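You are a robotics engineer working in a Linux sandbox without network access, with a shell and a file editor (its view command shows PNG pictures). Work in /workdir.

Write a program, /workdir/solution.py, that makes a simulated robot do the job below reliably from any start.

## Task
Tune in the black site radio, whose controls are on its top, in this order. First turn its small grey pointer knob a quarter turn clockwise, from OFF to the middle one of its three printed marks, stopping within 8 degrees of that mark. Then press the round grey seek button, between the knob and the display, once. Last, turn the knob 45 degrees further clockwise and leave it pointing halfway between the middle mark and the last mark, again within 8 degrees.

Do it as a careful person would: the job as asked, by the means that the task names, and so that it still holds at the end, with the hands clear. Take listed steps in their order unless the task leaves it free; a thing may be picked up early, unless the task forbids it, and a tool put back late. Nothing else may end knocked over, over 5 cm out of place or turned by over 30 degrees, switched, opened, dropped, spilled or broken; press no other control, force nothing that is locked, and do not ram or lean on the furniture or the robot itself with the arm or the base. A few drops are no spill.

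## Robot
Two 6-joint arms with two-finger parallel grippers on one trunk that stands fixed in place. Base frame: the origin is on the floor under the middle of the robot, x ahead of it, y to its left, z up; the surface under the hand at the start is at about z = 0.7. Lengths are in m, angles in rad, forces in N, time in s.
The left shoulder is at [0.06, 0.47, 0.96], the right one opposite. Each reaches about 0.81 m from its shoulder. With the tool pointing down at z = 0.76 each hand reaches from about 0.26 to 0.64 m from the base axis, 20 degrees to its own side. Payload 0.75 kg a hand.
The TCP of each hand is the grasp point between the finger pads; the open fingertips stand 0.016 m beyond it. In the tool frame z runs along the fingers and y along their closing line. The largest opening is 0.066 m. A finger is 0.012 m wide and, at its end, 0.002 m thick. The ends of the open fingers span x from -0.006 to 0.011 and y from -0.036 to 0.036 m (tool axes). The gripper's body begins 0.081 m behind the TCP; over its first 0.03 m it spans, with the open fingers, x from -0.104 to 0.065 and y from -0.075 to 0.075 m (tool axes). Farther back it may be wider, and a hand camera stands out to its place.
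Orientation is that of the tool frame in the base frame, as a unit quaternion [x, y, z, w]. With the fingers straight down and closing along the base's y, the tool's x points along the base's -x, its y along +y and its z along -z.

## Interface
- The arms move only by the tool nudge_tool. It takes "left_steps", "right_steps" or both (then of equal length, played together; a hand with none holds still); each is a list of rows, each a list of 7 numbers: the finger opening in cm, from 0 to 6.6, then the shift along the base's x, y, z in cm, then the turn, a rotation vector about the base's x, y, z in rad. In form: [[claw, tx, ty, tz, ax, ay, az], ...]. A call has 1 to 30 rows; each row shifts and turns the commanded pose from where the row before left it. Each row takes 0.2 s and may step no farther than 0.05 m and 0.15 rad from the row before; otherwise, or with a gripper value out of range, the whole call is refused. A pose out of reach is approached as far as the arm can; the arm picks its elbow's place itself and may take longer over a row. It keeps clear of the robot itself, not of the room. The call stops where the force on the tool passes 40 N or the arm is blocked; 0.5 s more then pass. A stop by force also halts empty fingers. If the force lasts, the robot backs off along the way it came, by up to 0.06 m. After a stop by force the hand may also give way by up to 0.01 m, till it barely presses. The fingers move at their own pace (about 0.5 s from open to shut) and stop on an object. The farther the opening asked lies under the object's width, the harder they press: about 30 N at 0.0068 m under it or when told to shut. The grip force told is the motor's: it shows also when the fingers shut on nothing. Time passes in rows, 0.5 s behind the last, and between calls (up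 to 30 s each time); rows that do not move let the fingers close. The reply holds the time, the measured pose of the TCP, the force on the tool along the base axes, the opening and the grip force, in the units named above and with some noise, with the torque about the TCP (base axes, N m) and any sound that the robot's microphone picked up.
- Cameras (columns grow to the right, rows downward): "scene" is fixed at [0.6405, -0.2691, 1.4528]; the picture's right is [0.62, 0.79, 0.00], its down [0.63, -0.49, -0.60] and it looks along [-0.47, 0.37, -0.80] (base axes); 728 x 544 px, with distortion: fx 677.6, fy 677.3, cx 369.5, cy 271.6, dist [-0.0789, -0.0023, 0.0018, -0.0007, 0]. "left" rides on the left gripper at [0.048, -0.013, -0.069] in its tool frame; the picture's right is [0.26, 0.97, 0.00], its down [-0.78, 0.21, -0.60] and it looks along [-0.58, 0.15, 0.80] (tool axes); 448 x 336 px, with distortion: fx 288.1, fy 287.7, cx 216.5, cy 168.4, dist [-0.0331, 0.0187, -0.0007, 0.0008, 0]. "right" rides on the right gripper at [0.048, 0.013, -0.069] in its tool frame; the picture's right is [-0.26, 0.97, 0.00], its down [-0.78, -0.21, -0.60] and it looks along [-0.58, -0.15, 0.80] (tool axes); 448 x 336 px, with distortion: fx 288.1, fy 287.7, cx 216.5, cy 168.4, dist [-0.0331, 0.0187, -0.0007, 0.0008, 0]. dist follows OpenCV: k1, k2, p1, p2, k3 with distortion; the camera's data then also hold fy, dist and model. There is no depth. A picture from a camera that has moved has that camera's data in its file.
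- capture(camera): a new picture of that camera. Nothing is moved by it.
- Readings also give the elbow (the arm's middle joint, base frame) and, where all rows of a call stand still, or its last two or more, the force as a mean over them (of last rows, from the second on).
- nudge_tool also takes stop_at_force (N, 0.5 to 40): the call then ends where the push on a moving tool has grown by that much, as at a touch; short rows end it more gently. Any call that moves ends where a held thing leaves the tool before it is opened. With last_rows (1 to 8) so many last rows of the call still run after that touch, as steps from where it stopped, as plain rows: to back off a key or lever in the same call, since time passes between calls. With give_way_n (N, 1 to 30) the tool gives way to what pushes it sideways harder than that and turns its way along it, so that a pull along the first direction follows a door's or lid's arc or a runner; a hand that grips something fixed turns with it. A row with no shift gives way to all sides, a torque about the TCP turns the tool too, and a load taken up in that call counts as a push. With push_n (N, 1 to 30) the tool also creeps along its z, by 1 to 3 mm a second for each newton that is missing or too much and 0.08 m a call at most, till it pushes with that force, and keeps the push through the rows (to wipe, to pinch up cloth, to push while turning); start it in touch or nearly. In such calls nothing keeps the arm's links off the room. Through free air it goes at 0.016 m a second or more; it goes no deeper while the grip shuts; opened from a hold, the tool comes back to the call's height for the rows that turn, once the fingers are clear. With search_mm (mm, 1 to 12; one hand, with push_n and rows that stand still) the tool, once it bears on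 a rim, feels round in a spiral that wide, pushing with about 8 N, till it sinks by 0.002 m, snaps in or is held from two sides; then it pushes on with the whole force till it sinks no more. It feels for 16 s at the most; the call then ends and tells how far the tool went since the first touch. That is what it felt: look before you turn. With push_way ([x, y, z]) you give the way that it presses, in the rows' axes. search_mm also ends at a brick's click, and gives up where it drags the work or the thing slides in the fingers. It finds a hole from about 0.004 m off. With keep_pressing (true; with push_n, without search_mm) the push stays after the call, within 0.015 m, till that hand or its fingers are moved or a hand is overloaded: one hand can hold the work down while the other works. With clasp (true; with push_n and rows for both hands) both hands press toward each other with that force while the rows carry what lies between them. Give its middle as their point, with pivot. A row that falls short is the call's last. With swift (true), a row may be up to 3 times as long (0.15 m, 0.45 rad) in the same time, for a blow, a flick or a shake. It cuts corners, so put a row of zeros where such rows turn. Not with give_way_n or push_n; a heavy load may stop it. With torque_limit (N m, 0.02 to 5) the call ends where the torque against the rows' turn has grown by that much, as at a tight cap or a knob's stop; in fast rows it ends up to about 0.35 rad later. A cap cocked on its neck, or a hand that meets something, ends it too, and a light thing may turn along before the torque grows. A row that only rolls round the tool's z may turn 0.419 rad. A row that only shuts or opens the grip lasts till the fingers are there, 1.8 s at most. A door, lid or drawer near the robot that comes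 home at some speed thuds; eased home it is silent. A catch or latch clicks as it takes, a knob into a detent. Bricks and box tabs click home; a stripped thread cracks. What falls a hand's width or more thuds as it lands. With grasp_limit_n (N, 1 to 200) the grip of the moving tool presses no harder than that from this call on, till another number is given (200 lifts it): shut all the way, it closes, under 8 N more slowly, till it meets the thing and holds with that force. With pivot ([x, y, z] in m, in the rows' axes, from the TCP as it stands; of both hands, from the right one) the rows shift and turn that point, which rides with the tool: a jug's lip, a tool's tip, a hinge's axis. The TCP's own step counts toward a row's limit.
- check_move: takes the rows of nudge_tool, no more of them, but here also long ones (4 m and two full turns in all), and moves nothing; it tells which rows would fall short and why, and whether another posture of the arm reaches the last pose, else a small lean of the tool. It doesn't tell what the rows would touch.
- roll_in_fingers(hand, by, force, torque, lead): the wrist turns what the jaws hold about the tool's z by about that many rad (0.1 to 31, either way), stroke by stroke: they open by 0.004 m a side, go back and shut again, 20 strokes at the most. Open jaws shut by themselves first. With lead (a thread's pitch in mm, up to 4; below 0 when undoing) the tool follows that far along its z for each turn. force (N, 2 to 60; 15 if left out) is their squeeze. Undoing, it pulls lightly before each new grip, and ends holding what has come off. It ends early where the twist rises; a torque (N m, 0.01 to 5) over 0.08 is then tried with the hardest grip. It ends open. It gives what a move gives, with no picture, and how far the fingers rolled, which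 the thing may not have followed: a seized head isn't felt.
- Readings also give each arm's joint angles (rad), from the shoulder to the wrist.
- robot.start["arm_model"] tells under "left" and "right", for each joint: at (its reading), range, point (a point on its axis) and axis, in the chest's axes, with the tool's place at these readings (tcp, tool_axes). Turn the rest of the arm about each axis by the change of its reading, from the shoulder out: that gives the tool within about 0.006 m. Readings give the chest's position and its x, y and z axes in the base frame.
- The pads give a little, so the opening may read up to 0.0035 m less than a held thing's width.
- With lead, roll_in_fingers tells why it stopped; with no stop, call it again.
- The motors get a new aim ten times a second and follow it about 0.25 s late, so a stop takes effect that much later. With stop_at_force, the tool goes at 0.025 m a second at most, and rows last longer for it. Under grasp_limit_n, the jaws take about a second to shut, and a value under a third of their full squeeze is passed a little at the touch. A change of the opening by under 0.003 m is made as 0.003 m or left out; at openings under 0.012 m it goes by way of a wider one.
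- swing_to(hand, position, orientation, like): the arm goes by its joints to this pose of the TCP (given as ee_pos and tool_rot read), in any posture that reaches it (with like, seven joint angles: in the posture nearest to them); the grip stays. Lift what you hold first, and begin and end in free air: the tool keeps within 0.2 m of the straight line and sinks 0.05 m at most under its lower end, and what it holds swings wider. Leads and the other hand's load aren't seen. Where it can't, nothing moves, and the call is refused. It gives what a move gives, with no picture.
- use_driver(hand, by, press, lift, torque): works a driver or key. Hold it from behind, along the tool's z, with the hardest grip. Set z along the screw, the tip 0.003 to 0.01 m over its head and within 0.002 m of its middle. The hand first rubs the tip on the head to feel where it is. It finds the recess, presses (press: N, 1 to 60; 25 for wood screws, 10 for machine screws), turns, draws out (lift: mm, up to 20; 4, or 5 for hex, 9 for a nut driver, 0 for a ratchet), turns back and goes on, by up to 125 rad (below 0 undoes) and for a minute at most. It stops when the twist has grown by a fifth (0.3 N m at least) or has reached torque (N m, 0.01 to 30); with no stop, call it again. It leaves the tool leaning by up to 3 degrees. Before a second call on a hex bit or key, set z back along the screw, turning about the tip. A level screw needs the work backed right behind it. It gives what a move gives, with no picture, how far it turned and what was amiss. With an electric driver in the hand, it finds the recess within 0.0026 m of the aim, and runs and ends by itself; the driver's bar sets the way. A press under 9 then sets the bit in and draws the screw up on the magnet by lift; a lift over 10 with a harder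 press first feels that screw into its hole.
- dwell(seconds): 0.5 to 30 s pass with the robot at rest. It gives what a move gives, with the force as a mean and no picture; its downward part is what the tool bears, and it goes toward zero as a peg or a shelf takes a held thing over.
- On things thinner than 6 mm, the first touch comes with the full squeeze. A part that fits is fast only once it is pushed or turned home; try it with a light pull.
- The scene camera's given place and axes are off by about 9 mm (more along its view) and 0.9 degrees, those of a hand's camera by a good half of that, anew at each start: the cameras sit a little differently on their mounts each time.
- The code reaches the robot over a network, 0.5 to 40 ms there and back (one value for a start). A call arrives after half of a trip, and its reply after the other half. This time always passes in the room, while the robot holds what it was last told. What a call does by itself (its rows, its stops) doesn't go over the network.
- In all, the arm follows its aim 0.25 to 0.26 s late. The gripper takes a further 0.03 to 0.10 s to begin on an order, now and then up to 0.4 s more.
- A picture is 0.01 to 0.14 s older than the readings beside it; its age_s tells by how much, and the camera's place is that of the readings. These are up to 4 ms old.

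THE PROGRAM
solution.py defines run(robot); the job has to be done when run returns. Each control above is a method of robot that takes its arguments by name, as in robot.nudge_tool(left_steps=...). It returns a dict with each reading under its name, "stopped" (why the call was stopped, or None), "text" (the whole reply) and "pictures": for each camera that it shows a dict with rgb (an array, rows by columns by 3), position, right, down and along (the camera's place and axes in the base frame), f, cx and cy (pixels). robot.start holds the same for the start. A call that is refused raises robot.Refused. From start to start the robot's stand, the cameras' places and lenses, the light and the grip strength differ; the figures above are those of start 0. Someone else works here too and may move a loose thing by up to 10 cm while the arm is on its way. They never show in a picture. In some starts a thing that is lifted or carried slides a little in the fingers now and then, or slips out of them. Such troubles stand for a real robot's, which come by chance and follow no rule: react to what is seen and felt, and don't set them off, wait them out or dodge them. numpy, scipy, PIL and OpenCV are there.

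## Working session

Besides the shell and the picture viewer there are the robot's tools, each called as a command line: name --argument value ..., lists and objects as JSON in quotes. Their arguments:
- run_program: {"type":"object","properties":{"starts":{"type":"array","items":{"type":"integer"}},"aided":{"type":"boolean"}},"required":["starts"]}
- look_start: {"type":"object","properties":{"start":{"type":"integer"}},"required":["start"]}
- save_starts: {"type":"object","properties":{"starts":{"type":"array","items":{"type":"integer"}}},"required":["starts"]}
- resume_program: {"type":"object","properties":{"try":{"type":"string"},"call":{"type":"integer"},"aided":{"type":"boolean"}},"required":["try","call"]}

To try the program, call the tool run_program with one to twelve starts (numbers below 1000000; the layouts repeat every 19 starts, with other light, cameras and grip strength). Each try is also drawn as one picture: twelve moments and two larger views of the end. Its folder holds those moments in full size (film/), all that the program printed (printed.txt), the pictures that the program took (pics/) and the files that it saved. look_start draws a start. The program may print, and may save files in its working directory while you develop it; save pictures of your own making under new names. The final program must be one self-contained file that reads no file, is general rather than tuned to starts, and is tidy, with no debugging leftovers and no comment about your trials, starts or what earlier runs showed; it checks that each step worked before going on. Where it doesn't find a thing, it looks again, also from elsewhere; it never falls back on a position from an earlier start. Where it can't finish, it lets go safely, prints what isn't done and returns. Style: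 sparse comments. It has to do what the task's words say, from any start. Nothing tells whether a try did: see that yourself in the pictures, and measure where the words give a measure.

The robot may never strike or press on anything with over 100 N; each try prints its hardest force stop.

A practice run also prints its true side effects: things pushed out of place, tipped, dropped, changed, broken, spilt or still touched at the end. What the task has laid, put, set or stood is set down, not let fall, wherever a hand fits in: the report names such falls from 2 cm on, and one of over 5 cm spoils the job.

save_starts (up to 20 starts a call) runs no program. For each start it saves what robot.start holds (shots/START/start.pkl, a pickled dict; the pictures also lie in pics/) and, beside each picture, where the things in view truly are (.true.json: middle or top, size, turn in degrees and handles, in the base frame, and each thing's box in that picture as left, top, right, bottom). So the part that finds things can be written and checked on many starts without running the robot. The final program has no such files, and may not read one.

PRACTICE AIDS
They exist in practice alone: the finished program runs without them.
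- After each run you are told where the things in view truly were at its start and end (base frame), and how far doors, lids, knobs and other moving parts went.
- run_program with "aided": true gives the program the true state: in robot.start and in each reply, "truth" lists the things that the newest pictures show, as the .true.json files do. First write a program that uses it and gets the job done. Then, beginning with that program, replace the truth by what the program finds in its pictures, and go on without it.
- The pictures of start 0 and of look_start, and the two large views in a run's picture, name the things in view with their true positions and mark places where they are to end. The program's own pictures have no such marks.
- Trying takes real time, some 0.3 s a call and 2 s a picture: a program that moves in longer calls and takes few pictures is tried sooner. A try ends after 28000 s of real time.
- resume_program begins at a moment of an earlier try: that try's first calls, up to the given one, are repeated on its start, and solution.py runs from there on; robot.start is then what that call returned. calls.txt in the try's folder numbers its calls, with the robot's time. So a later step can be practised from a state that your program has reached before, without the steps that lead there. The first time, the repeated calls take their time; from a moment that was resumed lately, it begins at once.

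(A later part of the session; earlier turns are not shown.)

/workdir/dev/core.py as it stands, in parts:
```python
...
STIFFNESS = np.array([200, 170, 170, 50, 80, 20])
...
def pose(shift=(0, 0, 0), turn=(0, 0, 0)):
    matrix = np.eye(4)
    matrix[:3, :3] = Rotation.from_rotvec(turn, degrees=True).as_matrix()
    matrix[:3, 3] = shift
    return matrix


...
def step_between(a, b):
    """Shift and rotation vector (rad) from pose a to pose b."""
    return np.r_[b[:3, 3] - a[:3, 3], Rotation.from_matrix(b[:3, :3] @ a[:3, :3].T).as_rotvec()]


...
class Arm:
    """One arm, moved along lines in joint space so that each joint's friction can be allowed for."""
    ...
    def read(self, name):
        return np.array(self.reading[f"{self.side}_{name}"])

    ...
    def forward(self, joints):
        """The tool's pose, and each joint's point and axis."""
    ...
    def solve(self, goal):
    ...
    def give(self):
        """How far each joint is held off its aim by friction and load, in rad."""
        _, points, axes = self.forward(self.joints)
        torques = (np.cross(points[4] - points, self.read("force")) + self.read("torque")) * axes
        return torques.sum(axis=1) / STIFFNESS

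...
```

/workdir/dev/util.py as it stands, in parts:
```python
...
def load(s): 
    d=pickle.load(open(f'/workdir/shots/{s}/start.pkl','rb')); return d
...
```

```bash
cd /workdir; for s in 0 1 2; do echo == $s; head -32 runs/005_start$s/printed.txt; done
```

```text
== 0
   l t=4.0 err [-2.   3.1  3.8] [-0.6  0.2  0. ] F [12.2 -9.5  0.4] w 0.0659
   l t=9.5 err [ 2.6 -1.8  2.5] [-0.6  0.9  0.2] F [-7.7  5.9 -0.5] w 0.0659
   r t=12.7 err [-2.4  0.1  1.3] [0.1 0.1 0.3] F [12.3 10.1  0.1] w 0.0659
   r t=18.2 err [ 2.1 -0.1  1.9] [0.4 1.7 0.1] F [-5.5 -4.4  0.9] w 0.0659
display 0.78 [ 0.447 -0.083  0.77 ] -88
display 0.71 [ 0.441 -0.101  0.77 ] -88
display 0.89 [ 0.461 -0.096  0.77 ] -88
display 0.79 [ 0.447 -0.083  0.77 ] -88
   r t=24.6 err [-1.8 -0.9 -4.7] [-0.2  0.4 -0.3] F [-13.4 -12.7  -0.4] w 0.0659
mount [-6.01  4.05  4.83 -0.24 -0.08  0.21] 0.8
sight 11 [-11.1   4.   -0.3] 0.7 pads [ 63.7 -19.2  91.8] tips [ 67.1 -18.9  84.7] [0.0, -0.0]
   r t=31.6 err [-0.8 -2.  -2.7] [-0.2  1.5 -0.2] F [-18.9 -18.2  -1.7] w 0.0659
sight 13 [-1.6  1.6 -0.3] -1.1 pads [ 1.8  0.  62.7] tips [ 2.1  3.3 55.6] [0.0, -0.0]
   r t=34.6 err [-1.3 -0.9 -3. ] [-0.3  0.3  0.1] F [1. 0. 5.] w 0.0659
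sight 15 [ 0.9 -0.6  0.7] -1.4 pads [ 0.1 -2.1 31.2] tips [ 0.1  1.2 24.2] [0.0, -0.0]
   r t=36.9 err [-1.   0.   0.7] [-0.2 -0.1  0.4] F [4.9 4.6 5.6] w 0.0659
sight 17 [ 0.1 -0.2 -0.1] -1.3 pads [-0.1 -1.2 23.8] tips [-0.2  2.2 16.8] [0.0, -0.0]
   >> 19 click None
   r t=46.2 err [0.1 1.2 1. ] [-2.3  0.   0.1] F [-17.3 -18.   -7.4] w 0.0109
   r t=50.9 err [ 2.7  0.3 -2.5] [-0.8  0.1 -0. ] F [-1.  -2.4 -8.9] w 0.0655
   r t=53.6 err [-0.5 -0.9  1.1] [-0.1  0.1 -0.1] F [15.9 15.3 -2.8] w 0.0655
sight 23 [-1.7 -2.5 -0.6] 90.9 pads [ 58.1 -28.3  97. ] tips [ 61.3 -28.4  89.9] [90.0, -0.0]
   r t=57.8 err [1.5 1.2 5.9] [ 0.6 -0.2  0.2] F [12.9 10.9  0.3] w 0.0655
   l t=61.3 err [-1.4 -1.2 -4.1] [-0.   0.1 -0.6] F [-13.3  14.9  -1.1] w 0.0659
mount [ 0.32  3.29 -0.74  0.19  0.06 -0.25] 0.77
sight 26 [ 5.7 -2.4  3.9] 90.0 pads [-203.8  -21.2   91.2] tips [-207.3  -21.3   84.2] [90.0, -0.0]
   l t=65.7 err [ 0.5  1.5 -4.3] [0.1 0.4 0.3] F [-12.6  15.8   1.7] w 0.0659
sight 28 [-5.2 -1.1  0.2] 90.4 pads [-89.7   4.1  67.7] tips [-92.    5.   60.4] [90.0, -0.0]
   l t=68.2 err [-1.2 -2.1  3.5] [-0.5 -0.2 -0.1] F [-10.1  12.5   3.2] w 0.0659
sight 30 [-0.6  0.5  0. ] 90.3 pads [-84.9  -1.5  47.7] tips [-87.2  -0.6  40.4] [90.0, -0.0]
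   l t=70.4 err [ 1.5 -2.8  3.2] [-0.6 -0.6 -0.2] F [-13.3  15.5   1.4] w 0.0659
sight 32 [-0.   0.3  0. ] 90.4 pads [-84.3   0.8  35.3] tips [-86.6   1.7  28. ] [90.0, -0.0]
== 1
   l t=3.6 err [-1.3  1.9  4.5] [-0.4 -0.1  0.1] F [11.1 -8.5  0.1] w 0.066
   l t=9.1 err [ 0.7 -0.7  0.3] [-0.4  1.6 -0.3] F [-8.7  6.4 -2.6] w 0.066
   r t=12.1 err [-1.1 -0.8  1.5] [-0.1  0.  -0. ] F [12.5 11.7  0.3] w 0.066
   r t=17.7 err [-1.4 -0.5 -0.7] [ 0.2  2.  -0.5] F [-10.8  -9.5  -3.1] w 0.066
display 0.76 [ 0.508 -0.103  0.77 ] -88
display 0.48 [ 0.876 -0.174  0.77 ] -8
display 0.84 [ 0.499 -0.097  0.77 ] -88
display 0.76 [ 0.508 -0.103  0.77 ] -88
   r t=24.6 err [-1.9 -1.1 -6.7] [-0.   0.5  0.1] F [-18.9 -14.5  -1.1] w 0.066
mount [-1.48  4.35  1.92 -0.25 -0.03  0.25] 0.84
sight 11 [5.  9.4 2.1] 1.3 pads [ 68.8 -30.1  89.5] tips [ 72.2 -30.2  82.5] [0.0, -0.0]
   r t=31.5 err [ 0.8 -2.4 -2. ] [-0.2  1.7 -0.4] F [-24.6 -21.4  -1.7] w 0.066
sight 13 [-3.   1.3 -1.8] -0.6 pads [ 1.9  1.9 64.9] tips [ 2.   5.5 58. ] [0.0, -0.0]
   r t=34.3 err [-1.9  0.9  0.3] [ 0.2 -0.   0.3] F [4.7 4.7 5.5] w 0.066
sight 15 [-0.7 -0.6  0. ] -0.2 pads [-1.4 -1.4 35.3] tips [-1.6  2.2 28.3] [0.0, -0.0]
   r t=36.6 err [1.6 1.7 3.2] [ 0.6 -0.6  0.1] F [-22.7 -17.6   3.3] w 0.066
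sight 17 [-0.2 -0.3  0.1] 0.1 pads [-2.1  1.7 26.1] tips [-2.4  5.3 19.2] [0.0, -0.0]
   r t=38.7 err [-0.1 -1.2  0.6] [-0.4  0.  -0. ] F [-15.  -12.7   2.4] w 0.066
sight 19 [ 0.   0.2 -0.3] 0.2 pads [ 1.6 -0.2 24. ] tips [ 1.5  3.3 17. ] [0.0, -0.0]
   >> 21 click None
   r t=48.1 err [0.5 0.5 0.1] [-2.1  0.7  0.2] F [ 3.6  3.9 -1.6] w 0.0111
   r t=52.4 err [ 0.9  0.2 -4.5] [-0.5  0.4 -0. ] F [ 4.3  5.1 -8.8] w 0.066
   r t=55.3 err [-1.3  0.7 -1.4] [ 0.1  0.2 -0.1] F [18.2 14.8 -2. ] w 0.066
sight 25 [ 3.4 -0.8  2.4] 91.1 pads [ 57.2 -32.7  92.9] tips [ 60.4 -32.9  85.8] [90.3, -0.0]
   r t=59.8 err [2.7 1.  8.7] [ 0.5 -0.2  0. ] F [15.1 10.4  0.7] w 0.066
   l t=63.8 err [-1.4  1.8 -8.5] [0.4 0.6 0.1] F [-17.1  14.2  -1.3] w 0.066
mount [-1.9   1.25 -7.83  0.09 -0.03 -0.09] 0.83
sight 28 [ 1.7 -6.5  5.8] 90.2 pads [-208.3  -23.    89.9] tips [-212.   -22.7   83. ] [90.3, -0.0]
   l t=68.4 err [-3.1 -3.3 -3. ] [ 0.5 -0.4 -0.4] F [-16.8  18.9   0.8] w 0.066
sight 30 [-3.9  1.  -2.3] 90.0 pads [-84.2  -1.6  70.6] tips [-85.8   0.2  63.2] [90.3, -0.0]
   l t=71.2 err [0.4 1.8 2.1] [-0.5 -0.1  0.4] F [ 4.2 -4.2  5.6] w 0.066
sight 32 [0.5 0.9 0.2] 90.5 pads [-89.   -1.6  46.6] tips [-90.6  -0.   39.1] [90.3, -0.0]
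== 2
   l t=3.6 err [-0.7  1.5  4.4] [-0.4  0.1 -0.1] F [11.5 -8.6  1.6] w 0.066
   l t=9.2 err [-1.5  2.3 -1.9] [-0.3  1.9  0.2] F [-5.2  4.9 -0.5] w 0.066
   r t=12.5 err [ 0.  -1.3  3.6] [ 0.2 -0.1 -0.2] F [11.3 11.2  0.3] w 0.066
   r t=18.1 err [-0.7 -1.5 -1.2] [0.1 1.9 0.1] F [-8.3 -6.9 -1.6] w 0.066
display 0.52 [0.386 0.241 0.77 ] 8
display 0.48 [ 0.74 -0.47  0.77] 64
display 0.81 [ 0.471 -0.05   0.77 ] -96
display 0.51 [ 0.503 -0.023  0.77 ] -88
   r t=25.0 err [-2.1 -0.5 -6.4] [-0.4  0.2  0.4] F [-14.6 -15.3  -0.7] w 0.066
mount [-9.05  0.82  0.07 -0.15 -0.09  0.12] 0.86
sight 11 [28.2 18.5  0.6] 1.2 pads [ 68.1 -67.9  92. ] tips [ 71.3 -68.9  85. ] [0.0, -0.0]
   r t=32.9 err [ 0.8  1.2 -0.7] [0.  1.6 0.3] F [-14.6 -15.8  -0.2] w 0.066
sight 13 [ 6.2 -3.8 -0.9] -1.0 pads [-6.2 -5.6 65.5] tips [-7.  -1.2 59.1] [0.0, -0.0]
   r t=35.7 err [-1.1 -0.9 -5.4] [0.  0.2 0.1] F [4.6 5.4 3.5] w 0.066
sight 15 [-3.2  0.5  0.1] 0.7 pads [ 2.   1.6 29.3] tips [ 1.  6. 23.] [0.0, -0.0]
   r t=37.8 err [ 1.  -1.2  4.4] [-0.1 -0.1 -0. ] F [-6.5 -8.6  3.8] w 0.066
sight 17 [-0.   0.1  0. ] 0.5 pads [ 1.7  1.  27.2] tips [ 0.8  5.5 20.9] [0.0, -0.0]
   r t=40.0 err [0.9 1.4 0.2] [ 0.4 -0.1 -0.7] F [-2.  -1.3  3.6] w 0.066
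sight 19 [-0.2 -0.1  0.1] 0.6 pads [-1.3  1.3 23.1] tips [-2.1  5.8 16.8] [0.0, -0.0]
   >> 21 click stopped in row 23 (right hand): the force on the tool passed its limit at 40 N (the readings are from after the stop); the commanded pose is now the measured one
   r t=50.0 err [-1.7 -2.4  1.6] [-3.3  0.2 -0.1] F [-1.  -1.9 -0.6] w 0.0125
   r t=53.9 err [-0.1  1.3 -4.6] [-0.   0.4 -0.2] F [ 0.3  0.4 -8. ] w 0.066
   r t=56.2 err [-0.9 -0.8 -1.6] [-0.2  0.4  0.3] F [20.  19.9 -2.9] w 0.066
sight 25 [ 1.3  1.1 -0.4] 91.5 pads [ 58.  -33.2  95.9] tips [ 61.4 -33.2  88.9] [90.6, -0.0]
   r t=61.3 err [2.5 1.  9.7] [ 0.1 -0.7 -0. ] F [11.6 11.  -0.2] w 0.066
   l t=64.6 err [-2.4  0.7 -4.9] [0.4 0.5 0. ] F [-13.5  11.    0.6] w 0.066
mount [  6.37  -5.89 -12.73   0.05  -0.09  -0.02] 0.83
sight 28 [-14.   -7.    1.1] 90.3 pads [-204.9  -54.7   83.8] tips [-208.1  -54.9   76.8] [90.6, -0.0]
   l t=69.4 err [-1.3  1.2 -6.3] [0.3 0.3 0.3] F [-19.9  20.2  -0.4] w 0.066
sight 30 [ 7.5  3.9 -0.7] 91.0 pads [-84.7  -9.3  65.2] tips [-87.3  -8.5  57.9] [90.6, -0.0]
   l t=71.9 err [ 1.8 -2.   4.8] [-0.7 -0.7 -0.1] F [-4.3  3.7  3.8] w 0.066
sight 32 [ 0.6  0.8 -0.3] 91.4 pads [-84.7   0.7  49.1] tips [-87.2   1.7  41.8] [90.6, -0.0]
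```

View /workdir/runs/005_start2/film.png

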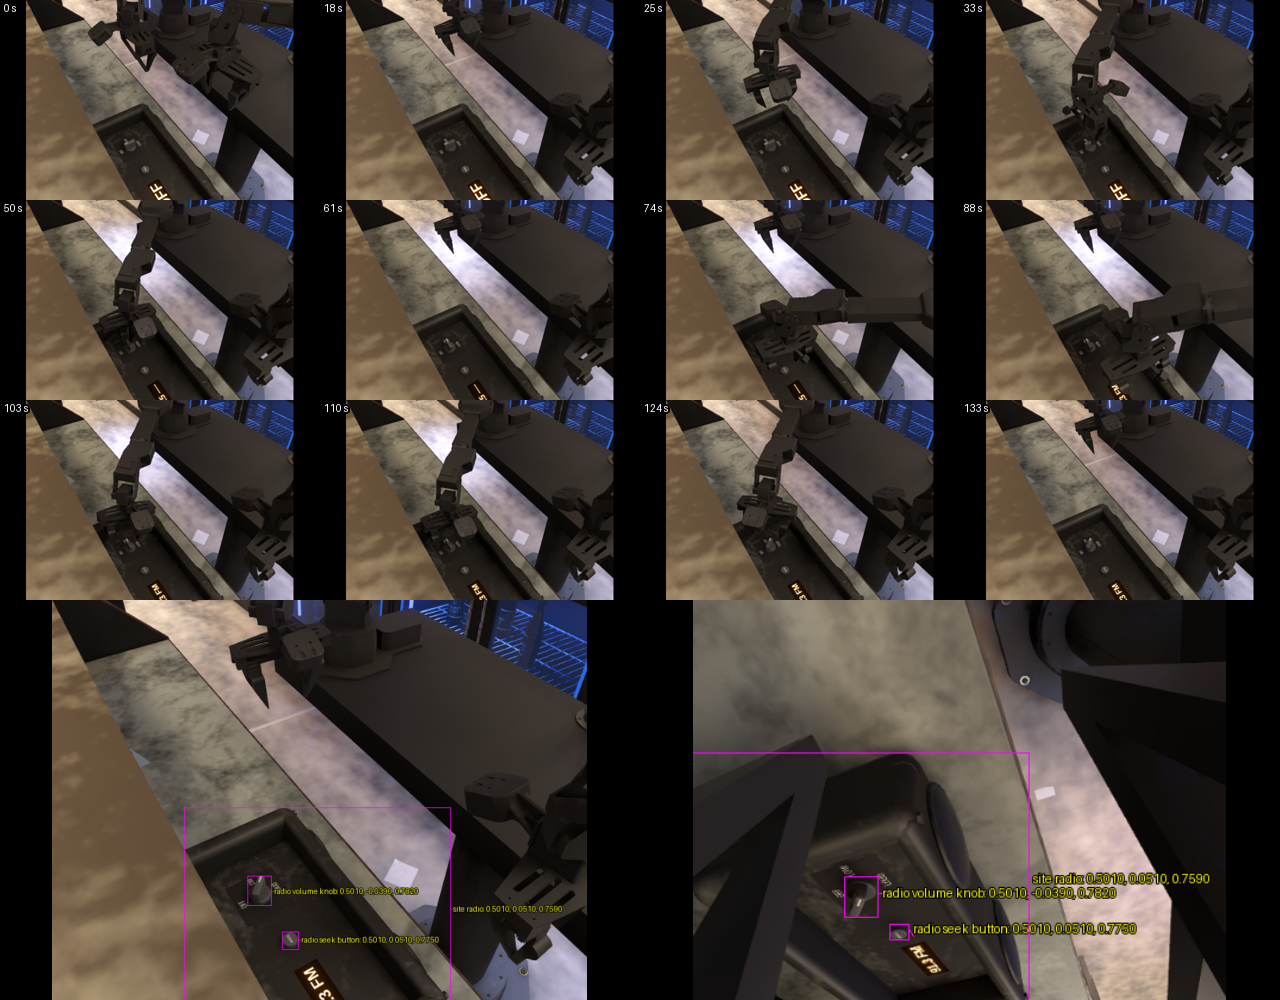

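```bash
cd /workdir/dev; cat > fitcmd.py <<'E'
import pickle,numpy as np,sys,glob
from core import *
np.set_printoptions(suppress=True,linewidth=220,precision=1)
SEG=[]
for f in sys.argv[1:]:
    log=pickle.load(open(f+'/log.pkl','rb'))[0]
    class Rb: start=log[0][2]
    for s in('right','left'):
        a=Arm(Rb,s);cmd=a.tool;seg=[]
        def rec(r,cmd):
            a.reading=r;T,P,Ax=a.forward(a.joints)
            J=np.vstack([np.cross(Ax,T[:3,3]-P).T,Ax.T])
            tau=a.give()*STIFFNESS
            seg.append((a.joints,T,J,cmd.copy(),tau,a.read('width'),r['time']))
        rec(log[0][2],cmd)
        for n,kw,r in log:
            if n!='nudge_tool' or s+'_steps' not in kw: continue
            if r['stopped']: break
            for row in kw[s+'_steps']:
                T=pose(turn=np.degrees(row[4:]))@cmd;T[:3,3]=cmd[:3,3]+np.array(row[1:4])/100;cmd=T
            rec(r,cmd)
        SEG.append((f,s,seg))
def res(x,show=False):
    c,sag=x[:6],x[6:12];o=[]
    for k,(f,s,seg) in enumerate(SEG):
        d=x[12+6*k:18+6*k]*1e-3
        for q,T,J,cmd,tau,w,t in seg:
            C=cmd@pose(turn=np.degrees(d[3:]));C[:3,3]+=d[:3]
            dq=np.linalg.solve(J,step_between(C,T))*1e3
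            sg=sag*(1 if s=='right' else np.array([-1,1,1,-1,1,-1]))
            r=dq-c*tau/STIFFNESS*1e3-sg;o.append(r)
            if show: print(s[0],t,w,'q',q*57.3,'dq',dq,'give',tau/STIFFNESS*1e3,'res',r)
    return np.r_[np.ravel(o),x[12:]/30]
x=least_squares(res,np.r_[np.ones(6),np.zeros(6+6*len(SEG))],loss='soft_l1',f_scale=3).x
np.set_printoptions(precision=2);print('K',STIFFNESS/x[:6],'sag',x[6:12]);print(x[12:].reshape(-1,6))
np.set_printoptions(precision=0)
r=res(x,True)[:-6*len(SEG)].reshape(-1,6);np.set_printoptions(precision=1);print(r.std(0))
E
python fitcmd.py ../runs/005_start0 ../runs/005_start1 ../runs/005_start2 ../runs/004_start2 > /tmp/o.txt; head -62 /tmp/o.txt; tail -1 /tmp/o.txt
```

```text
K [252.51 154.27 310.86  63.91 169.12  43.87] sag [ -1.15  22.69  23.51   0.09 -20.05   3.63]
[[  0.53   1.45  13.97 -17.67 -15.08  -3.5 ]
 [  0.46   0.47  13.81  20.19  -9.34  -4.44]
 [  0.27   1.38  13.04 -11.96 -15.31  -6.48]
 [  0.39  -0.51  15.3   19.38 -13.31  -3.87]
 [  1.09   0.74  16.58 -18.1  -17.02  -2.77]
 [  0.82   0.7   14.7   15.02 -10.43  -7.75]
 [  1.15   1.41  15.58 -16.02 -15.52  -3.97]
 [  1.12  -0.74  15.03  19.81 -12.29  -5.4 ]]
r 0.0 0.0659 q [51. 11. 76. -0. 93. 51.] dq [ -1.   9.  34.   1. -20.   2.] give [ 1.  0.  0.  0. -1. -1.] res [ -1. -14.  11.   0.   0.  -1.]
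r 12.7 0.0659 q [ 39.   3. 111.   0.  67.  39.] dq [  5.  42.  12.  -3. -12.   6.] give [ 0. 18. -9.  0.  4.  1.] res [ 6. -1. -6. -4.  6.  2.]
r 18.2 0.0659 q [ 39.   4. 109.   1.  68. -52.] dq [ -1.   5.  30.  -3. -21.   3.] give [-0. -8.  5. -1.  4.  1.] res [-0. -9.  4. -2. -2. -1.]
r 24.6 0.0659 q [ 40.  32.  80.   0.  69. -52.] dq [ -3.   6.  35.   2. -27.   6.] give [ -3. -11.  12.   2.  -1.   3.] res [ 0. -4.  5.  0. -6.  1.]
r 31.6 0.0659 q [  43.   48.   57.    2.   78. -134.] dq [ -5.   6.  36.  -1. -26.   6.] give [-1. -9. 13. -1. -4. -0.] res [-3. -7.  6.  0. -4.  3.]
r 34.6 0.0659 q [  43.   48.   62.    2.   71. -137.] dq [ -3.  11.  11.  -2. -13.   8.] give [ -2. -14.  -6.  -1.   5.   2.] res [-1.  3. -9. -2.  5.  3.]
r 36.9 0.0659 q [  43.   48.   63.    2.   68. -137.] dq [  3.  13.  12.  -7. -12.   4.] give [  0. -14. -12.  -3.   4.  -4.] res [ 4.  6. -5. -5.  7.  3.]
r 40.7 0.0113 q [  43.   49.   64.    3.   67. -137.] dq [  1.  15.  25.  -4. -24.   4.] give [  1. -12.   1.  -5.  -4.   2.] res [ 2.  6.  1. -0. -2. -0.]
r 46.2 0.0109 q [ 44.  50.  61.   1.  70. -45.] dq [  1.  28.  29.   4. -25.   0.] give [-3. 15. 25.  4. -7.  1.] res [  4. -11.  -8.   1.  -2.  -4.]
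r 48.8 0.0655 q [ 44.  50.  61.   1.  70. -45.] dq [  1.  28.  29.   6. -27.   2.] give [ 2.  1. -1. -1. -1.  1.] res [ 0.  5.  6.  7. -7. -2.]
r 50.9 0.0655 q [ 44.  48.  57.   0.  77. -44.] dq [ -1.  60.  23.  -2. -18.   5.] give [-3. 26. 14.  2. -4.  1.] res [ 2.  9. -9. -3.  4.  1.]
r 53.6 0.0655 q [ 41.  31.  81.   2.  69. -48.] dq [  4.  51.  13.  -8. -14.   8.] give [ 3. 25. -8. -2.  5. -1.] res [ 3.  1. -7. -6.  4.  5.]
r 57.8 0.0655 q [ 39.   3. 110.   0.  67. -51.] dq [  1.  38.  16.   2. -18.   5.] give [  0.  20. -10.   1.   4.   1.] res [ 2. -6. -3.  1.  0.  1.]
r 92.8 0.0655 q [ 42.  30.  82.  -1.  67. -49.] dq [ -8.   5.  34.   8. -25.  -2.] give [ -2. -12.  12.   2.  -3.   2.] res [-5. -5.  4.  6. -3. -6.]
r 96.5 0.0655 q [ 44.  46.  60.   0.  75. -43.] dq [ -4.   7.  37.  -3. -25.   4.] give [ -3. -14.  11.  -1.  -5.   0.] res [-0. -1.  8. -3. -3. -0.]
r 99.4 0.0655 q [ 44.  48.  62.   1.  71. -43.] dq [  2.   8.  16.  -2. -14.   6.] give [  4. -14. -10.  -3.   4.  -4.] res [ 0.  1. -1.  1.  4.  4.]
r 101.9 0.0655 q [ 44.  49.  62.   1.  70. -44.] dq [ -1.   5.  21.   2. -18.   2.] give [  2. -17.  -9.   2.   4.   2.] res [-2.  1.  2.  0.  0. -2.]
r 104.0 0.0655 q [ 44.  49.  62.   1.  70. -43.] dq [ -2.   8.  32.  -3. -27.   0.] give [-1. -9. -1. -2.  2. -3.] res [ 0. -5.  8. -2. -8. -2.]
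r 107.9 0.0109 q [ 44.  49.  62.   1.  70. -43.] dq [ -2.  11.  27.  -1. -19.   5.] give [  2. -16.  -3.  -2.  -3.  -3.] res [-2.  6.  5.  0.  2.  3.]
r 111.4 0.0113 q [44. 50. 61. -1. 72.  1.] dq [ -7.  32.  30.   4. -17.  -1.] give [-2.  6. 12.  6.  1. -1.] res [-4.  3. -0. -0.  3. -4.]
r 114.0 0.0659 q [44. 50. 61. -1. 72.  1.] dq [ -7.  32.  30.   2. -17.  -1.] give [-2.  0. -3.  2.  1.  1.] res [-4. 10.  8.  1.  3. -5.]
r 116.1 0.0659 q [44. 48. 56. -1. 78.  1.] dq [ -3.  59.  26.  -0. -20.   3.] give [-2. 27. 13. -1. -4. -2.] res [-1.  6. -4.  1.  2.  0.]
r 119.8 0.0659 q [ 41.  31.  80.   2.  71. -47.] dq [  2.  50.  17.  -3. -18.  14.] give [ 3. 24. -8. -2.  4. -2.] res [ 1.  1. -2. -1. -0. 11.]
r 124.0 0.0659 q [ 39.   3. 110.   0.  67. -52.] dq [ -1.  39.  17.   6. -17.   3.] give [ 2. 20. -8.  2.  4.  3.] res [-1. -6. -2.  4.  1. -2.]
l 0.0 0.0659 q [61. 17. 66.  0. 97. 60.] dq [  2.  12.  29.  -2. -19.  -2.] give [ 0. -1. -1.  1.  0. -1.] res [ 1. -9.  6. -2.  1.  1.]
l 4.0 0.0659 q [ 36.   0. 114.   1.  66.  35.] dq [  1.  36.  15.  -2. -15.  -2.] give [ 1. 18. -9. -1.  5.  0.] res [-1. -7. -3. -1.  3.  1.]
l 9.5 0.0659 q [ 36.   1. 112.   1.  67. -54.] dq [ -1.   2.  29.  -3. -24.   7.] give [ -1. -10.   6.   1.  -3.   2.] res [-1. -9.  2. -4. -3.  9.]
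l 61.3 0.0659 q [ 44.  38.  69.   1.  74. -49.] dq [  1.   3.  32.  -4. -29.  -6.] give [ -4. -12.  10.   1.  -5.  -1.] res [ 3. -7.  3. -5. -6. -2.]
l 65.7 0.0659 q [ 51.  52.  48.  -1.  67. -37.] dq [ -2.   6.  34.   2. -18.  -6.] give [ -0. -13.   6.   2.   5.   0.] res [-3. -2.  7.  1. -1. -2.]
l 68.2 0.0659 q [ 51.  54.  48.   0.  65. -38.] dq [ -1.   3.  34.   1. -21.  -3.] give [  0. -16.   2.  -1.   2.   0.] res [-2. -3.  9.  2. -2.  1.]
l 70.4 0.0659 q [ 51.  56.  48.  -0.  64. -38.] dq [  2.   7.  29.   1. -24.  -3.] give [  2. -13.   4.  -1.  -5.  -0.] res [-0. -2.  3.  2. -2.  1.]
l 72.5 0.0659 q [ 51.  56.  49.  -0.  65. -38.] dq [  3.  19.  24.  -2. -27.  -3.] give [ 2. -2. -8.  1.  1.  0.] res [ 0. -1.  5. -3. -7.  1.]
l 74.5 0.0 q [ 51.  56.  49.  -0.  65. -38.] dq [  2.  19.  24.   1. -24.  -5.] give [ 3. -5. -5. -1.  5.  1.] res [-1.  2.  3.  1. -6. -2.]
l 77.3 0.0 q [ 51.  58.  47.  -0.  63. -38.] dq [-1. 14. 10. -0. -4. -8.] give [  0. -16.  -3.   1.   6.  -1.] res [ -2.   9. -12.  -0.  13.  -4.]
l 78.2 0.0 q [ 51.  58.  47.  -0.  63. -38.] dq [-1. 13.  8. -0. -3. -8.] give [ -1. -19.   0.   1.   6.  -1.] res [ -1.  11. -16.  -0.  14.  -4.]
l 80.3 0.0 q [ 51.  55.  43.  -0.  70. -38.] dq [  0.  61.  23.   2. -21.  -5.] give [-2. 30. 14.  0. -5.  1.] res [ 0.  6. -8.  1.  2. -1.]
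l 82.0 0.0659 q [ 51.  55.  42.  -0.  71. -38.] dq [  0.  57.  15.  -0. -14.  -4.] give [ 1. 21. 11. -2. -4. -2.] res [ -2.  11. -15.   1.   9.  -0.]
l 85.2 0.0659 q [ 46.  34.  75.   0.  69. -43.] dq [  4.  51.  13.  -1. -14.  -3.] give [ 1. 27. -6. -2.  5. -0.] res [ 1. -2. -7.  0.  4.  1.]
l 89.6 0.0659 q [ 37.   0. 113.   0.  66. -53.] dq [  5.  32.  17.  -2. -22.   6.] give [ 2. 17. -8. -1.  3. -0.] res [ 2. -9. -2. -1. -3.  9.]
r 0.0 0.066 q [42. 12. 81.  0. 87. 42.] dq [ -3.  12.  27.   1. -19.   4.] give [-1.  0. -0.  0.  0.  0.] res [ -1. -11.   3.   1.   1.  -0.]
r 12.1 0.066 q [ 39.   3. 111.  -0.  67.  39.] dq [  2.  41.   9.  -2. -11.   8.] give [  2.  19. -10.   2.   5.   5.] res [ 2. -3. -9. -3.  7.  2.]
r 17.7 0.066 q [ 39.   4. 110.   1.  68. -51.] dq [ -2.   5.  28.  -3. -20.  13.] give [ -1. -11.  13.   0.  -5.   2.] res [-0. -6. -3. -3.  2.  8.]
r 24.6 0.066 q [ 37.  38.  70.   0.  73. -55.] dq [  1.   7.  31.   3. -25.  10.] give [ -1. -14.  12.   2.  -5.   6.] res [ 3. -0.  1.  1. -2.  3.]
r 31.5 0.066 q [  41.   53.   46.   -0.   78. -136.] dq [ -3.  12.  23.  -3. -14.  13.] give [ -1. -12.  10.   2.  -5.   5.] res [-1.  3. -6. -4.  8.  8.]
r 34.3 0.066 q [  41.   55.   49.    1.   73. -139.] dq [ 3. 11. 10. -4. -9.  7.] give [  1. -14. -10.  -2.   5.  -0.] res [ 3.  3. -8. -2.  9.  4.]
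r 36.6 0.066 q [  41.   56.   49.    1.   72. -139.] dq [  2.   5.  32.   2. -21.   3.] give [  4. -16.   9.   2.   5.   1.] res [ 0.  1.  3.  0. -4. -1.]
r 38.7 0.066 q [  41.   56.   48.    1.   73. -138.] dq [ -2.  10.  29.  -3. -24.   2.] give [  1. -14.   4.   1.  -2.  -1.] res [-1.  2.  4. -5. -3. -1.]
r 42.6 0.0112 q [  41.   56.   48.    1.   73. -138.] dq [ -0.  10.  27.   3. -26.   2.] give [ -1. -11.  -6.  -5.   5.   1.] res [ 2. -1.  7.  6. -8. -2.]
r 48.1 0.0111 q [ 41.  59.  43.  -0.  78. -47.] dq [  3.  30.  24.   2. -22.  -1.] give [2. 8. 2. 3. 2. 1.] res [ 3. -1. -1.  0. -3. -5.]
r 50.2 0.066 q [ 41.  59.  43.  -0.  78. -47.] dq [ -0.  30.  24.   0. -22.   2.] give [ 1.  1. -0. -3.  1. -2.] res [ 0.  6.  0.  3. -3. -0.]
r 52.4 0.066 q [ 41.  58.  38.  -1.  84. -47.] dq [ -1.  63.  22.  -0. -19.   7.] give [ 3. 31. 12.  2. -5.  2.] res [-2.  6. -8. -2.  3.  2.]
r 55.3 0.066 q [ 38.  38.  70.   1.  72. -50.] dq [ -0.  53.  15.  -2. -21.   8.] give [ 1. 24. -7. -2.  5.  2.] res [ 0.  4. -4. -0. -3.  3.]
r 59.8 0.066 q [ 39.   3. 109.   0.  68. -51.] dq [ -9.  44.  10.   6. -17.   2.] give [ -3.  21. -11.   2.   5.   4.] res [-5. -2. -7.  5.  1. -3.]
[2.1 6.2 6.3 2.6 4.8 3.3]
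```

```bash
cd /workdir/dev; cat > fitlead.py <<'E'
import pickle,numpy as np,sys
np.set_printoptions(suppress=True,linewidth=220,precision=2)
rows=[]
for f in sys.argv[1:]:
    g={};exec(open(f+'/solution.py').read().split('class Trouble')[0],g)
    K,F=g['STIFFNESS'],g['FRICTION'];B=g.get('BIAS',g['SAG'] if '005' in f else 0)
    d=pickle.load(open(f+'/log.pkl','rb'));log,moves=d[:2]
    for s,q0,t0,goal,q,t in moves:
        tr=goal-q0
        if abs(tr[5])>.3 or q[1]<.7 or np.abs(q-goal).max()>.04: continue
        used=t0/K+np.tanh(tr/.002)*F/K-B
        rows.append((t0,tr,used-(q-goal),q-goal,t))
t0,tr,need,err,t1=map(np.array,zip(*rows));print(len(t0))
for j in range(6):
    m=np.abs(tr[:,j])>.003
    A=np.c_[t0[m,j],np.sign(tr[m,j]),np.ones(m.sum())]
    x=np.linalg.lstsq(A,need[m,j],rcond=None)[0]
    print(j,m.sum(),'K',round(1/x[0]),'lead',x[1:]*1e3,'rms before',round(np.sqrt((err[m,j]**2).mean())*1e3,1),'after',round((A@x-need[m,j]).std()*1e3,1))
E
python fitlead.py ../runs/005_start0 ../runs/005_start1 ../runs/005_start2 ../runs/004_start2
```

```text
64
0 27 K 225 lead [ 1.84 -0.15] rms before 2.9 after 2.8
1 58 K 151 lead [24.51 -7.8 ] rms before 10.1 after 7.8
2 52 K 1497 lead [3.04 3.08] rms before 14.3 after 11.7
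3 39 K 35 lead [2.12 0.69] rms before 4.3 after 4.1
4 61 K 228 lead [ 0.18 -0.18] rms before 9.4 after 7.7
5 42 K 37 lead [1.53 0.2 ] rms before 4.5 after 4.2
```

```bash
cd /workdir/dev; cat > fittrack.py <<'E'
import pickle,numpy as np,sys
from core import *
np.set_printoptions(suppress=True,linewidth=220,precision=1)
SEG=[]
for f in sys.argv[1:]:
    log,moves=pickle.load(open(f+'/log.pkl','rb'))[:2]
    class Rb: start=log[0][2]
    for s in('right','left'):
        a=Arm(Rb,s);q0=a.joints;T0,P,Ax=a.forward(q0);J0=np.vstack([np.cross(Ax,T0[:3,3]-P).T,Ax.T])
        cmd=T0.copy();seg=[];fresh=True
        M=[m for m in moves if m[0]==s]
        for n,kw,r in log:
            if n!='nudge_tool' or s+'_steps' not in kw: continue
            a.reading=r
            for row in kw[s+'_steps']:
                T=pose(turn=np.degrees(row[4:]))@cmd;T[:3,3]=cmd[:3,3]+np.array(row[1:4])/100;cmd=T
            if r['stopped']: cmd=a.tool;fresh=False;continue
            m=[m for m in M if np.allclose(m[4],a.joints)]
            if not m or np.abs(np.array(kw[s+'_steps'])[:,1:]).max()==0 or a.read('width')<.05: continue
            T,P,Ax=a.forward(a.joints);J=np.vstack([np.cross(Ax,T[:3,3]-P).T,Ax.T])
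            seg.append((a.joints,T,J,cmd.copy(),m[0][3]-m[0][1],fresh,step_between(a.forward(m[0][3])[0],T),a.joints-m[0][1]))
        SEG.append((f,s,seg,T0,J0))
def res(x,gain=0,show=False):
    D0,sag,play=x[:18].reshape(3,6)*1e-3;o=[];old=[]
    for f,s,seg,T0,J0 in SEG:
        d=-J0@D0;dl=T0[:3,:3].T@d[3:];b=np.zeros(6)
        for q,T,J,cmd,tr,fresh,e,moved in seg:
            C=cmd.copy()
            if fresh: C=cmd@pose(turn=np.degrees(dl));C[:3,3]+=d[:3]
            dq=np.linalg.solve(J,step_between(C,T))
            r=dq-(sag-np.tanh(tr/.002)*play)-b
            big=np.abs(moved)>.002
            r=np.where(big,r,0);b=b+gain*r
            if q[1]>.7:
                o.append(np.r_[(J@r)[:3]*1e3,r*200]);old.append(e[:3]*1e3)
                if show: print(f[-8:],s[0],fresh,tr*1e3,dq*1e3,r*1e3,(J@r)[:3]*1e3)
    return (np.array(o),np.array(old))
x0=np.r_[0,10,30,0,-20,0, 0,30,23,0,-20,0, 3,22,11,3,5,3.]
x=least_squares(lambda x:np.r_[res(x)[0].ravel(),(x-x0)/10],x0).x;print(x.reshape(3,6))
for g in(0,.3,.5,.7):
    o,old=res(x,g);print(g,np.sqrt((o**2).mean(0)),np.sqrt((old**2).mean(0)))
res(x,0,True)
E
python fittrack.py ../runs/005_start0 ../runs/005_start1 ../runs/005_start2 ../runs/004_start2
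```

```text
[[ -2.9  21.5 -39.6  -1.3  42.9  -0.6]
 [ -1.7  16.9 -10.2  -2.8  21.3   1.1]
 [  2.6  21.3   4.5   1.8   2.5   2.6]]
0 [1.4 2.  2.8 0.4 1.5 2.2 0.8 2.  0.8] [1.5 1.7 3.7]
0.3 [1.2 1.2 3.2 0.4 1.5 2.  0.9 1.7 0.7] [1.5 1.7 3.7]
0.5 [1.2 1.1 3.3 0.4 1.5 2.  0.9 1.6 0.7] [1.5 1.7 3.7]
0.7 [1.2 1.2 3.2 0.4 1.5 2.  1.  1.5 0.8] [1.5 1.7 3.7]
5_start0 r True [   60.2   255.2  -369.6    10.5   127.6 -1441.6] [-6.5 -5.1 -2.   1.  21.5  4.3] [-2.1 -0.7  3.7  5.6  2.6  0.7] [-1.  -1.  -0.6]
5_start0 r True [   0.4   10.9   75.1   12.3 -119.5  -44.4] [ -5.4  -5.3 -16.9  -0.9  30.4   5.8] [ 0.  -0.8 -2.2  3.7  6.7  2.1] [-0.9  0.2  1.1]
5_start0 r True [ -3.6   2.9  23.8   5.7 -45.6  -0.8] [  1.4  -5.2 -13.8  -5.7  30.9   2.4] [ 0.   0.   0.9 -1.   7.1  0.4] [-1.1 -1.3 -0.3]
5_start0 r True [ -0.1 -62.6 -41.6   0.1 104.5   1.4] [ -1.9  49.5 -15.1  -3.4  28.6   3.5] [ 0.  11.4 -9.4 -0.6  9.7  3.9] [-0.4 -0.5 -3.5]
5_start0 r True [  37.7  287.9 -394.2   34.6  139.4   91.2] [-4.6 -5.8  2.1 -4.7 20.3  2.2] [-0.2 -1.3  7.8 -0.1  1.5  3.6] [-1.6 -1.7 -1.5]
5_start0 r True [ -4.2  30.5  28.4  14.  -68.8  -7.5] [  1.1  -8.4 -12.1  -3.5  28.6   5.6] [ 0.2 -3.9  2.6  1.2  4.9  1.9] [-1.1 -0.6  1.4]
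5_start0 r True [ -0.6  23.1   1.5  -3.8 -23.3   0.3] [ -2.1 -12.2  -5.6   0.   24.2   1.7] [ 0.  -7.7  7.4  1.   0.4  0.9] [-1.  -0.7  2.1]
5_start0 r True [-0.3  6.1 -0.7  2.3  4.5  6.1] [-2.2 -9.7  5.8 -5.3 14.6 -0.5] [ 0.  -5.4 14.5  0.  -4.3  1. ] [-2.  -1.9 -1.1]
5_start0 r True [  0.  -55.9 -39.2   0.3  95.2  -1.2] [ -3.6  50.4 -16.   -2.5  30.4   1.2] [ -1.9  12.2 -10.3   0.   11.5   0. ] [ 0.1 -1.4 -3.7]
5_start0 l True [ 121.5  240.9 -369.7  -38.3 -118.7  200.7] [-4.9 -8.   5.5  0.4 23.8 -1.1] [-0.6 -3.6 11.2  1.4  0.   0.4] [-1.4  1.9 -1.6]
5_start0 l True [  5.9  42.8  -6.5   8.  -15.6  -4.3] [ -3.8 -14.1  11.5  -1.7  18.2   2.3] [ 0.5 -9.6 17.3  2.9 -5.6 -1.3] [-2.   1.1  0.4]
5_start0 l True [ -3.3  26.7  -1.7  -0.7 -10.6  -2. ] [ -0.4 -11.8  10.   -1.1  13.2   2.1] [ -1.1  -7.4  17.2   0.  -10.6  -0.9] [-0.3  1.5 -0.8]
5_start0 l True [-1.4  0.7  7.1  1.1  7.1  2.2] [ 0.6  0.1  6.5 -4.6 10.1  2. ] [ 0.   0.  21.2 -1.  -8.7  2.9] [-2.4  3.2 -6.7]
5_start1 r True [   66.4   245.2  -376.7   -24.6    47.6 -1405.8] [ -4.6   5.5 -17.4  -0.3  27.5   6.6] [ -0.2  10.  -11.7   0.7   8.6   2.9] [ 0.   0.  -2.3]
5_start1 r True [ -2.1  31.5  40.3  22.5 -75.1 -47. ] [  0.9  -1.9 -19.8  -1.8  27.7   1.5] [ 0.   2.5 -5.1  2.9  3.9 -2.2] [-0.2  0.6  0. ]
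5_start1 r True [ -1.   26.4 -10.1  -5.4  -7.6   4.9] [ 0.6 -8.3  4.5  4.2 14.2 -3.4] [ 0.  -3.9 10.3  5.1 -9.6  0. ] [-0.9  0.5 -0.7]
5_start1 r True [  0.7  10.2 -10.1  -3.8  19.    4.8] [-4.  -4.2  2.1 -0.8 11.5 -4.7] [ 0.   0.3  7.8  0.2 -7.4 -3.3] [-0.6 -0.4 -2.4]
5_start1 r True [ -0.1 -41.7 -57.6   0.7  99.6  -0.9] [ -0.2  65.7 -37.6  -5.8  34.5   3.7] [  0.   27.6 -31.8   0.   15.6   0. ] [ 0.7  0.6 -6.6]
5_start1 r True [  46.9  224.6 -290.6   16.5  -24.3  118.4] [-4.   0.8 -7.2 -8.5 29.4 -5.3] [ 0.3  5.3 -1.5 -3.8  5.6 -3.9] [-0.6 -1.3 -2.7]
5_start1 r True [  1.   49.7  -0.2  13.5 -33.1   7.9] [ -3.4  -5.8 -11.7  -9.3  24.5  -2.7] [-0.5 -1.3 -1.9 -4.6  0.7 -1.3] [ 1.2 -0.5  1.4]
5_start1 r True [ 0.5 31.4 -7.8  0.  -4.8  1.2] [-4.  -6.3 -9.8 -7.3 21.5 -2.6] [ 0.  -1.9 -4.1  0.  -2.2  0. ] [1.4 1.2 2.4]
5_start1 r True [ 0.4  6.8  4.3  1.1 10.   0.4] [-2.1  0.3 -9.2 -6.6 20.9 -0. ] [ 0.1  4.6  0.  -2.9  2.  -0.6] [-0.5 -1.1 -2.7]
5_start1 r True [ -4.6  -4.5   8.   -2.8 -11.2  -2.5] [  2.2  41.7 -12.9  -4.4  29.1   2.2] [ 1.3  0.   1.8  0.   5.3 -1.1] [-1.7 -0.4 -0.6]
5_start1 r True [ 0.3 -4.3 -8.2 -1.9  3.1  0. ] [ 0.9 42.2 -9.3 -4.5 21.9  1.3] [ 3.   4.6 -3.6  0.   2.8  0.2] [-1.3  1.1 -1.6]
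5_start1 r False [ -0.  -42.9 -51.7   0.8  94.5  -3.8] [ -0.3  42.1 -15.3  -1.5  11.2   0.5] [ 0.   4.  -9.6  2.  -7.7 -3.1] [2.2 2.5 0.6]
5_start1 l True [  79.3  730.  -952.2  -45.6  181.6   62.5] [-6.4 -1.1 -9.   4.  30.6 -1.4] [-2.1  3.3 -3.3  5.  11.8  0.1] [-1.2  1.3 -0.9]
5_start1 l True [ 103.5  146.9 -179.9   41.2 -339.6  147.5] [ -0.5   0.3 -10.1  -5.3  39.3  -0.1] [ 3.8  4.8 -4.4 -0.6 15.5  1.3] [-3.3  0.1 -2.6]
5_start1 l True [ -9.7  41.2   3.4  24.1 -19.4 -10.6] [ -0.3 -13.   -1.5  -3.8  24.2   5.5] [-1.2 -8.6 12.9  0.9  0.4  1.8] [-1.1  2.1  0.8]
5_start1 l True [  1.8  32.7 -18.4  -1.8  -4.   -3.8] [-3.4 -8.3  5.3  1.4 23.   2.3] [ 0.  -3.8 11.   0.  -0.7 -1.3] [-1.5  1.6 -1.5]
5_start1 l True [ 1.7  0.4  6.5 -2.5  9.6 10.2] [-4.1  9.1 -5.  -1.3 22.3  1.6] [-0.6 -3.4  9.7 -0.1  3.5  3. ] [-1.6  2.2 -1.5]
5_start1 l True [-103.6 -239.3  320.    -4.5  258.2  -95.3] [ -1.5  35.8 -17.4  -2.   23.1   3.4] [-2.4 -2.4 -2.7 -1.   4.2 -0.3] [1.1 1.1 2.1]
5_start2 r True [   33.8   230.5  -325.3   -64.5  -153.2 -1684.4] [ -5.7   5.6 -26.3   1.2  38.4  -1.3] [ -1.3  10.1 -20.6   2.1  14.6  -5. ] [1.  0.4 0.1]
5_start2 r True [-12.5  28.5  48.8 -12.2 -88.  -36.6] [ -1.9   3.7 -20.4   4.7  29.   -1.7] [-2.8  8.1 -5.8  5.6  5.2 -5.4] [ 0.  -1.1 -3.4]
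5_start2 r True [  9.   17.1 -12.  -18.1   3.2  13.4] [-7.5 -7.2 -6.5  2.8 28.3 -9.6] [-3.2 -2.7 -0.8  3.7  9.3 -8.2] [ 0.1 -1.8  1.5]
5_start2 r True [ 1.7  8.  -1.1  3.3 -6.3 -0.1] [ -4.9  -2.2 -10.   -0.4  27.4   1.1] [-1.4  2.3 -2.1  4.1  3.6 -0.2] [-0.2 -0.5 -0.9]
5_start2 r False [ -0.1 -42.8 -52.7   4.4  95.2 -11.5] [  1.   42.9 -18.9  -3.    9.3   2.9] [  0.    4.8 -13.2   1.5  -9.5  -0.8] [2.7 3.4 1.7]
5_start2 r False [ -43.2 -194.6  241.7   41.6  101.6  -55.8] [  2.7  33.8 -22.2  -0.4   5.2  -0.1] [  1.7  -4.4  -7.5   4.2 -13.7  -3.7] [2.3 4.8 4.7]
5_start2 r False [  71.7  724.1 -915.2   -0.   201.3  124.3] [ -1.9 -12.8  -7.6  -5.7   7.5  -4.4] [  2.5  -8.4  -1.9   0.  -11.4  -3. ] [1.6 3.4 5.1]
5_start2 r False [  44.9  156.  -171.5  -62.9 -234.2  -61.1] [ -3.8 -13.5  -1.1   4.2   3.4  -0. ] [  0.5  -9.1   4.6   5.1 -20.4  -3.7] [1.7 3.7 5. ]
5_start2 r False [ -8.3  49.6  -3.8 -18.9 -29.1  29. ] [  1.9 -18.6  -1.    1.7  -0.8  -8.2] [  1.  -14.2   4.9   2.6 -24.6  -6.8] [2.9 4.8 8.3]
5_start2 r False [-1.  31.3 -2.2  3.7  1.3 -1.7] [  3.3 -14.5  -0.7  -5.7   3.8   3.7] [  0.  -10.    5.9   0.  -16.    0.8] [2.1 2.3 4.9]
5_start2 r False [  1.9  -5.2  20.7   2.5 -19.9  -7.2] [ -0.4  30.  -11.   -7.6   6.9   7.6] [  0.   -8.    3.7   0.  -16.8   3.9] [2.4 2.7 4.4]
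5_start2 r False [ 2.5 -7.7 -2.6  4.5  5.6 -2.6] [  0.8  36.1  -2.5 -11.8   2.3  10.1] [  4.7  -2.1   3.8   0.  -16.5   6.8] [-0.4  4.   0.7]
5_start2 r False [-5.7 -7.1  2.5  1.3 -5.5  3. ] [  3.4  35.2 -11.1 -10.1   7.3   1.8] [  2.5  -2.9   2.9   0.  -16.5   3. ] [0.8 3.2 1.5]
5_start2 r False [ -0.  -41.4 -42.5   4.5  83.3 -10.8] [  7.7  50.2 -32.3 -26.7  25.5  17.5] [  9.4  12.  -26.6 -22.1   6.6  13.8] [1.4 4.  1.8]
5_start2 r False [ -48.8 -145.1  142.6   48.4  202.8 -838.5] [  0.8  43.7 -37.7   0.1  18.8  -1.9] [ -0.2   5.5 -23.    4.8  -0.1  -5.6] [3.1 4.1 3.7]
5_start2 l True [ 100.8  358.6 -610.1   19.3  122.   -60.8] [-3.7 -3.3 -2.6 -9.8 20.8 12.4] [ 0.7  1.2  3.1 -5.1  1.9  8.7] [-0.5  1.3 -1.8]
5_start2 l True [ -9.1  41.3  -8.2 -10.9 -39.1 -11.7] [ 0.9 -9.8  0.9 -5.6 17.9 12.4] [-0.1 -5.3  6.6 -4.6 -5.9  8.7] [0.7 0.5 1.3]
5_start2 l True [-0.8 30.1 -4.1 -3.4 -2.1  4.2] [  0.8 -11.3   4.5  -2.5  13.    5.7] [  0.   -6.9  10.4   0.  -10.2   7.1] [ 0.2 -0.2  1.1]
5_start2 l True [ 1.   1.1  6.4 -4.3  4.   3.7] [-1.6 -1.4 -1.2 -3.3 12.   6. ] [ 0.   0.  13.5 -2.3 -7.   7.3] [-1.3  1.8 -4.1]
4_start2 r True [   35.8   229.4  -314.    -67.9  -161.1 -1705.4] [ -6.9  -0.3 -13.    4.2  32.1   1.7] [-2.6  4.1 -7.3  5.2  8.3 -2. ] [ 0.3 -0.7 -0.5]
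4_start2 r True [-20.7  77.9 -21.7  19.2 -50.5 -22.1] [-2.9 -7.3  1.9  3.2 20.2 -5.5] [-3.9 -2.8  7.6  7.8 -3.6 -9.1] [ 0.  -1.4 -0.7]
4_start2 r True [ 11.7  -1.2  -9.1 -22.9  23.6  26.9] [-8.7 20.7 -5.8  4.4 22.  -7.2] [-4.4  0.  -0.1  5.3  3.1 -5.8] [ 0.8 -1.7 -0.2]
4_start2 r True [  5.3  -0.5   6.4  -1.2 -11.    1.5] [ -6.6  22.5 -22.8   2.1  31.8  -3.7] [-2.3  0.7 -8.1  3.8  8.  -3.2] [ 0.9 -0.2  1.9]
4_start2 r True [  0.  -77.8  -5.1  16.8  66.9  -2.2] [ -1.8  54.2 -25.4  -9.4  33.   -2.3] [ -0.   16.  -19.7  -4.8  14.2   0. ] [ 0.9 -0.5 -3.7]
4_start2 r True [ -42.  -127.1   98.3   17.   223.9  -61.7] [ -0.3  48.1 -28.6  -4.5  27.   -1.3] [ -1.3   9.9 -13.9   0.2   8.2  -5. ] [ 1.2  0.2 -1.4]
4_start2 l True [ 118.7  381.8 -643.8   11.9  145.7  -37.6] [ -3.8   4.6 -13.7  -9.5  32.    4.9] [ 0.5  9.  -8.  -4.8 13.2  1.2] [-0.8  1.6 -3.2]
4_start2 l True [-10.7  49.2  -0.4  -0.4 -70.  -18.4] [ -0.6   5.4 -18.1  -0.4  41.2  -0. ] [-1.5  9.9 -8.8  2.  17.4 -3.7] [-1.5  2.2 -3.7]
4_start2 l True [ 0.5 -9.5 -0.  -5.5 -6.5 10.4] [ -3.2  48.9 -28.   -4.   38.4   0.9] [ -0.9  10.8 -17.8  -3.1  14.6   2.4] [ 1.   0.6 -1.2]
```

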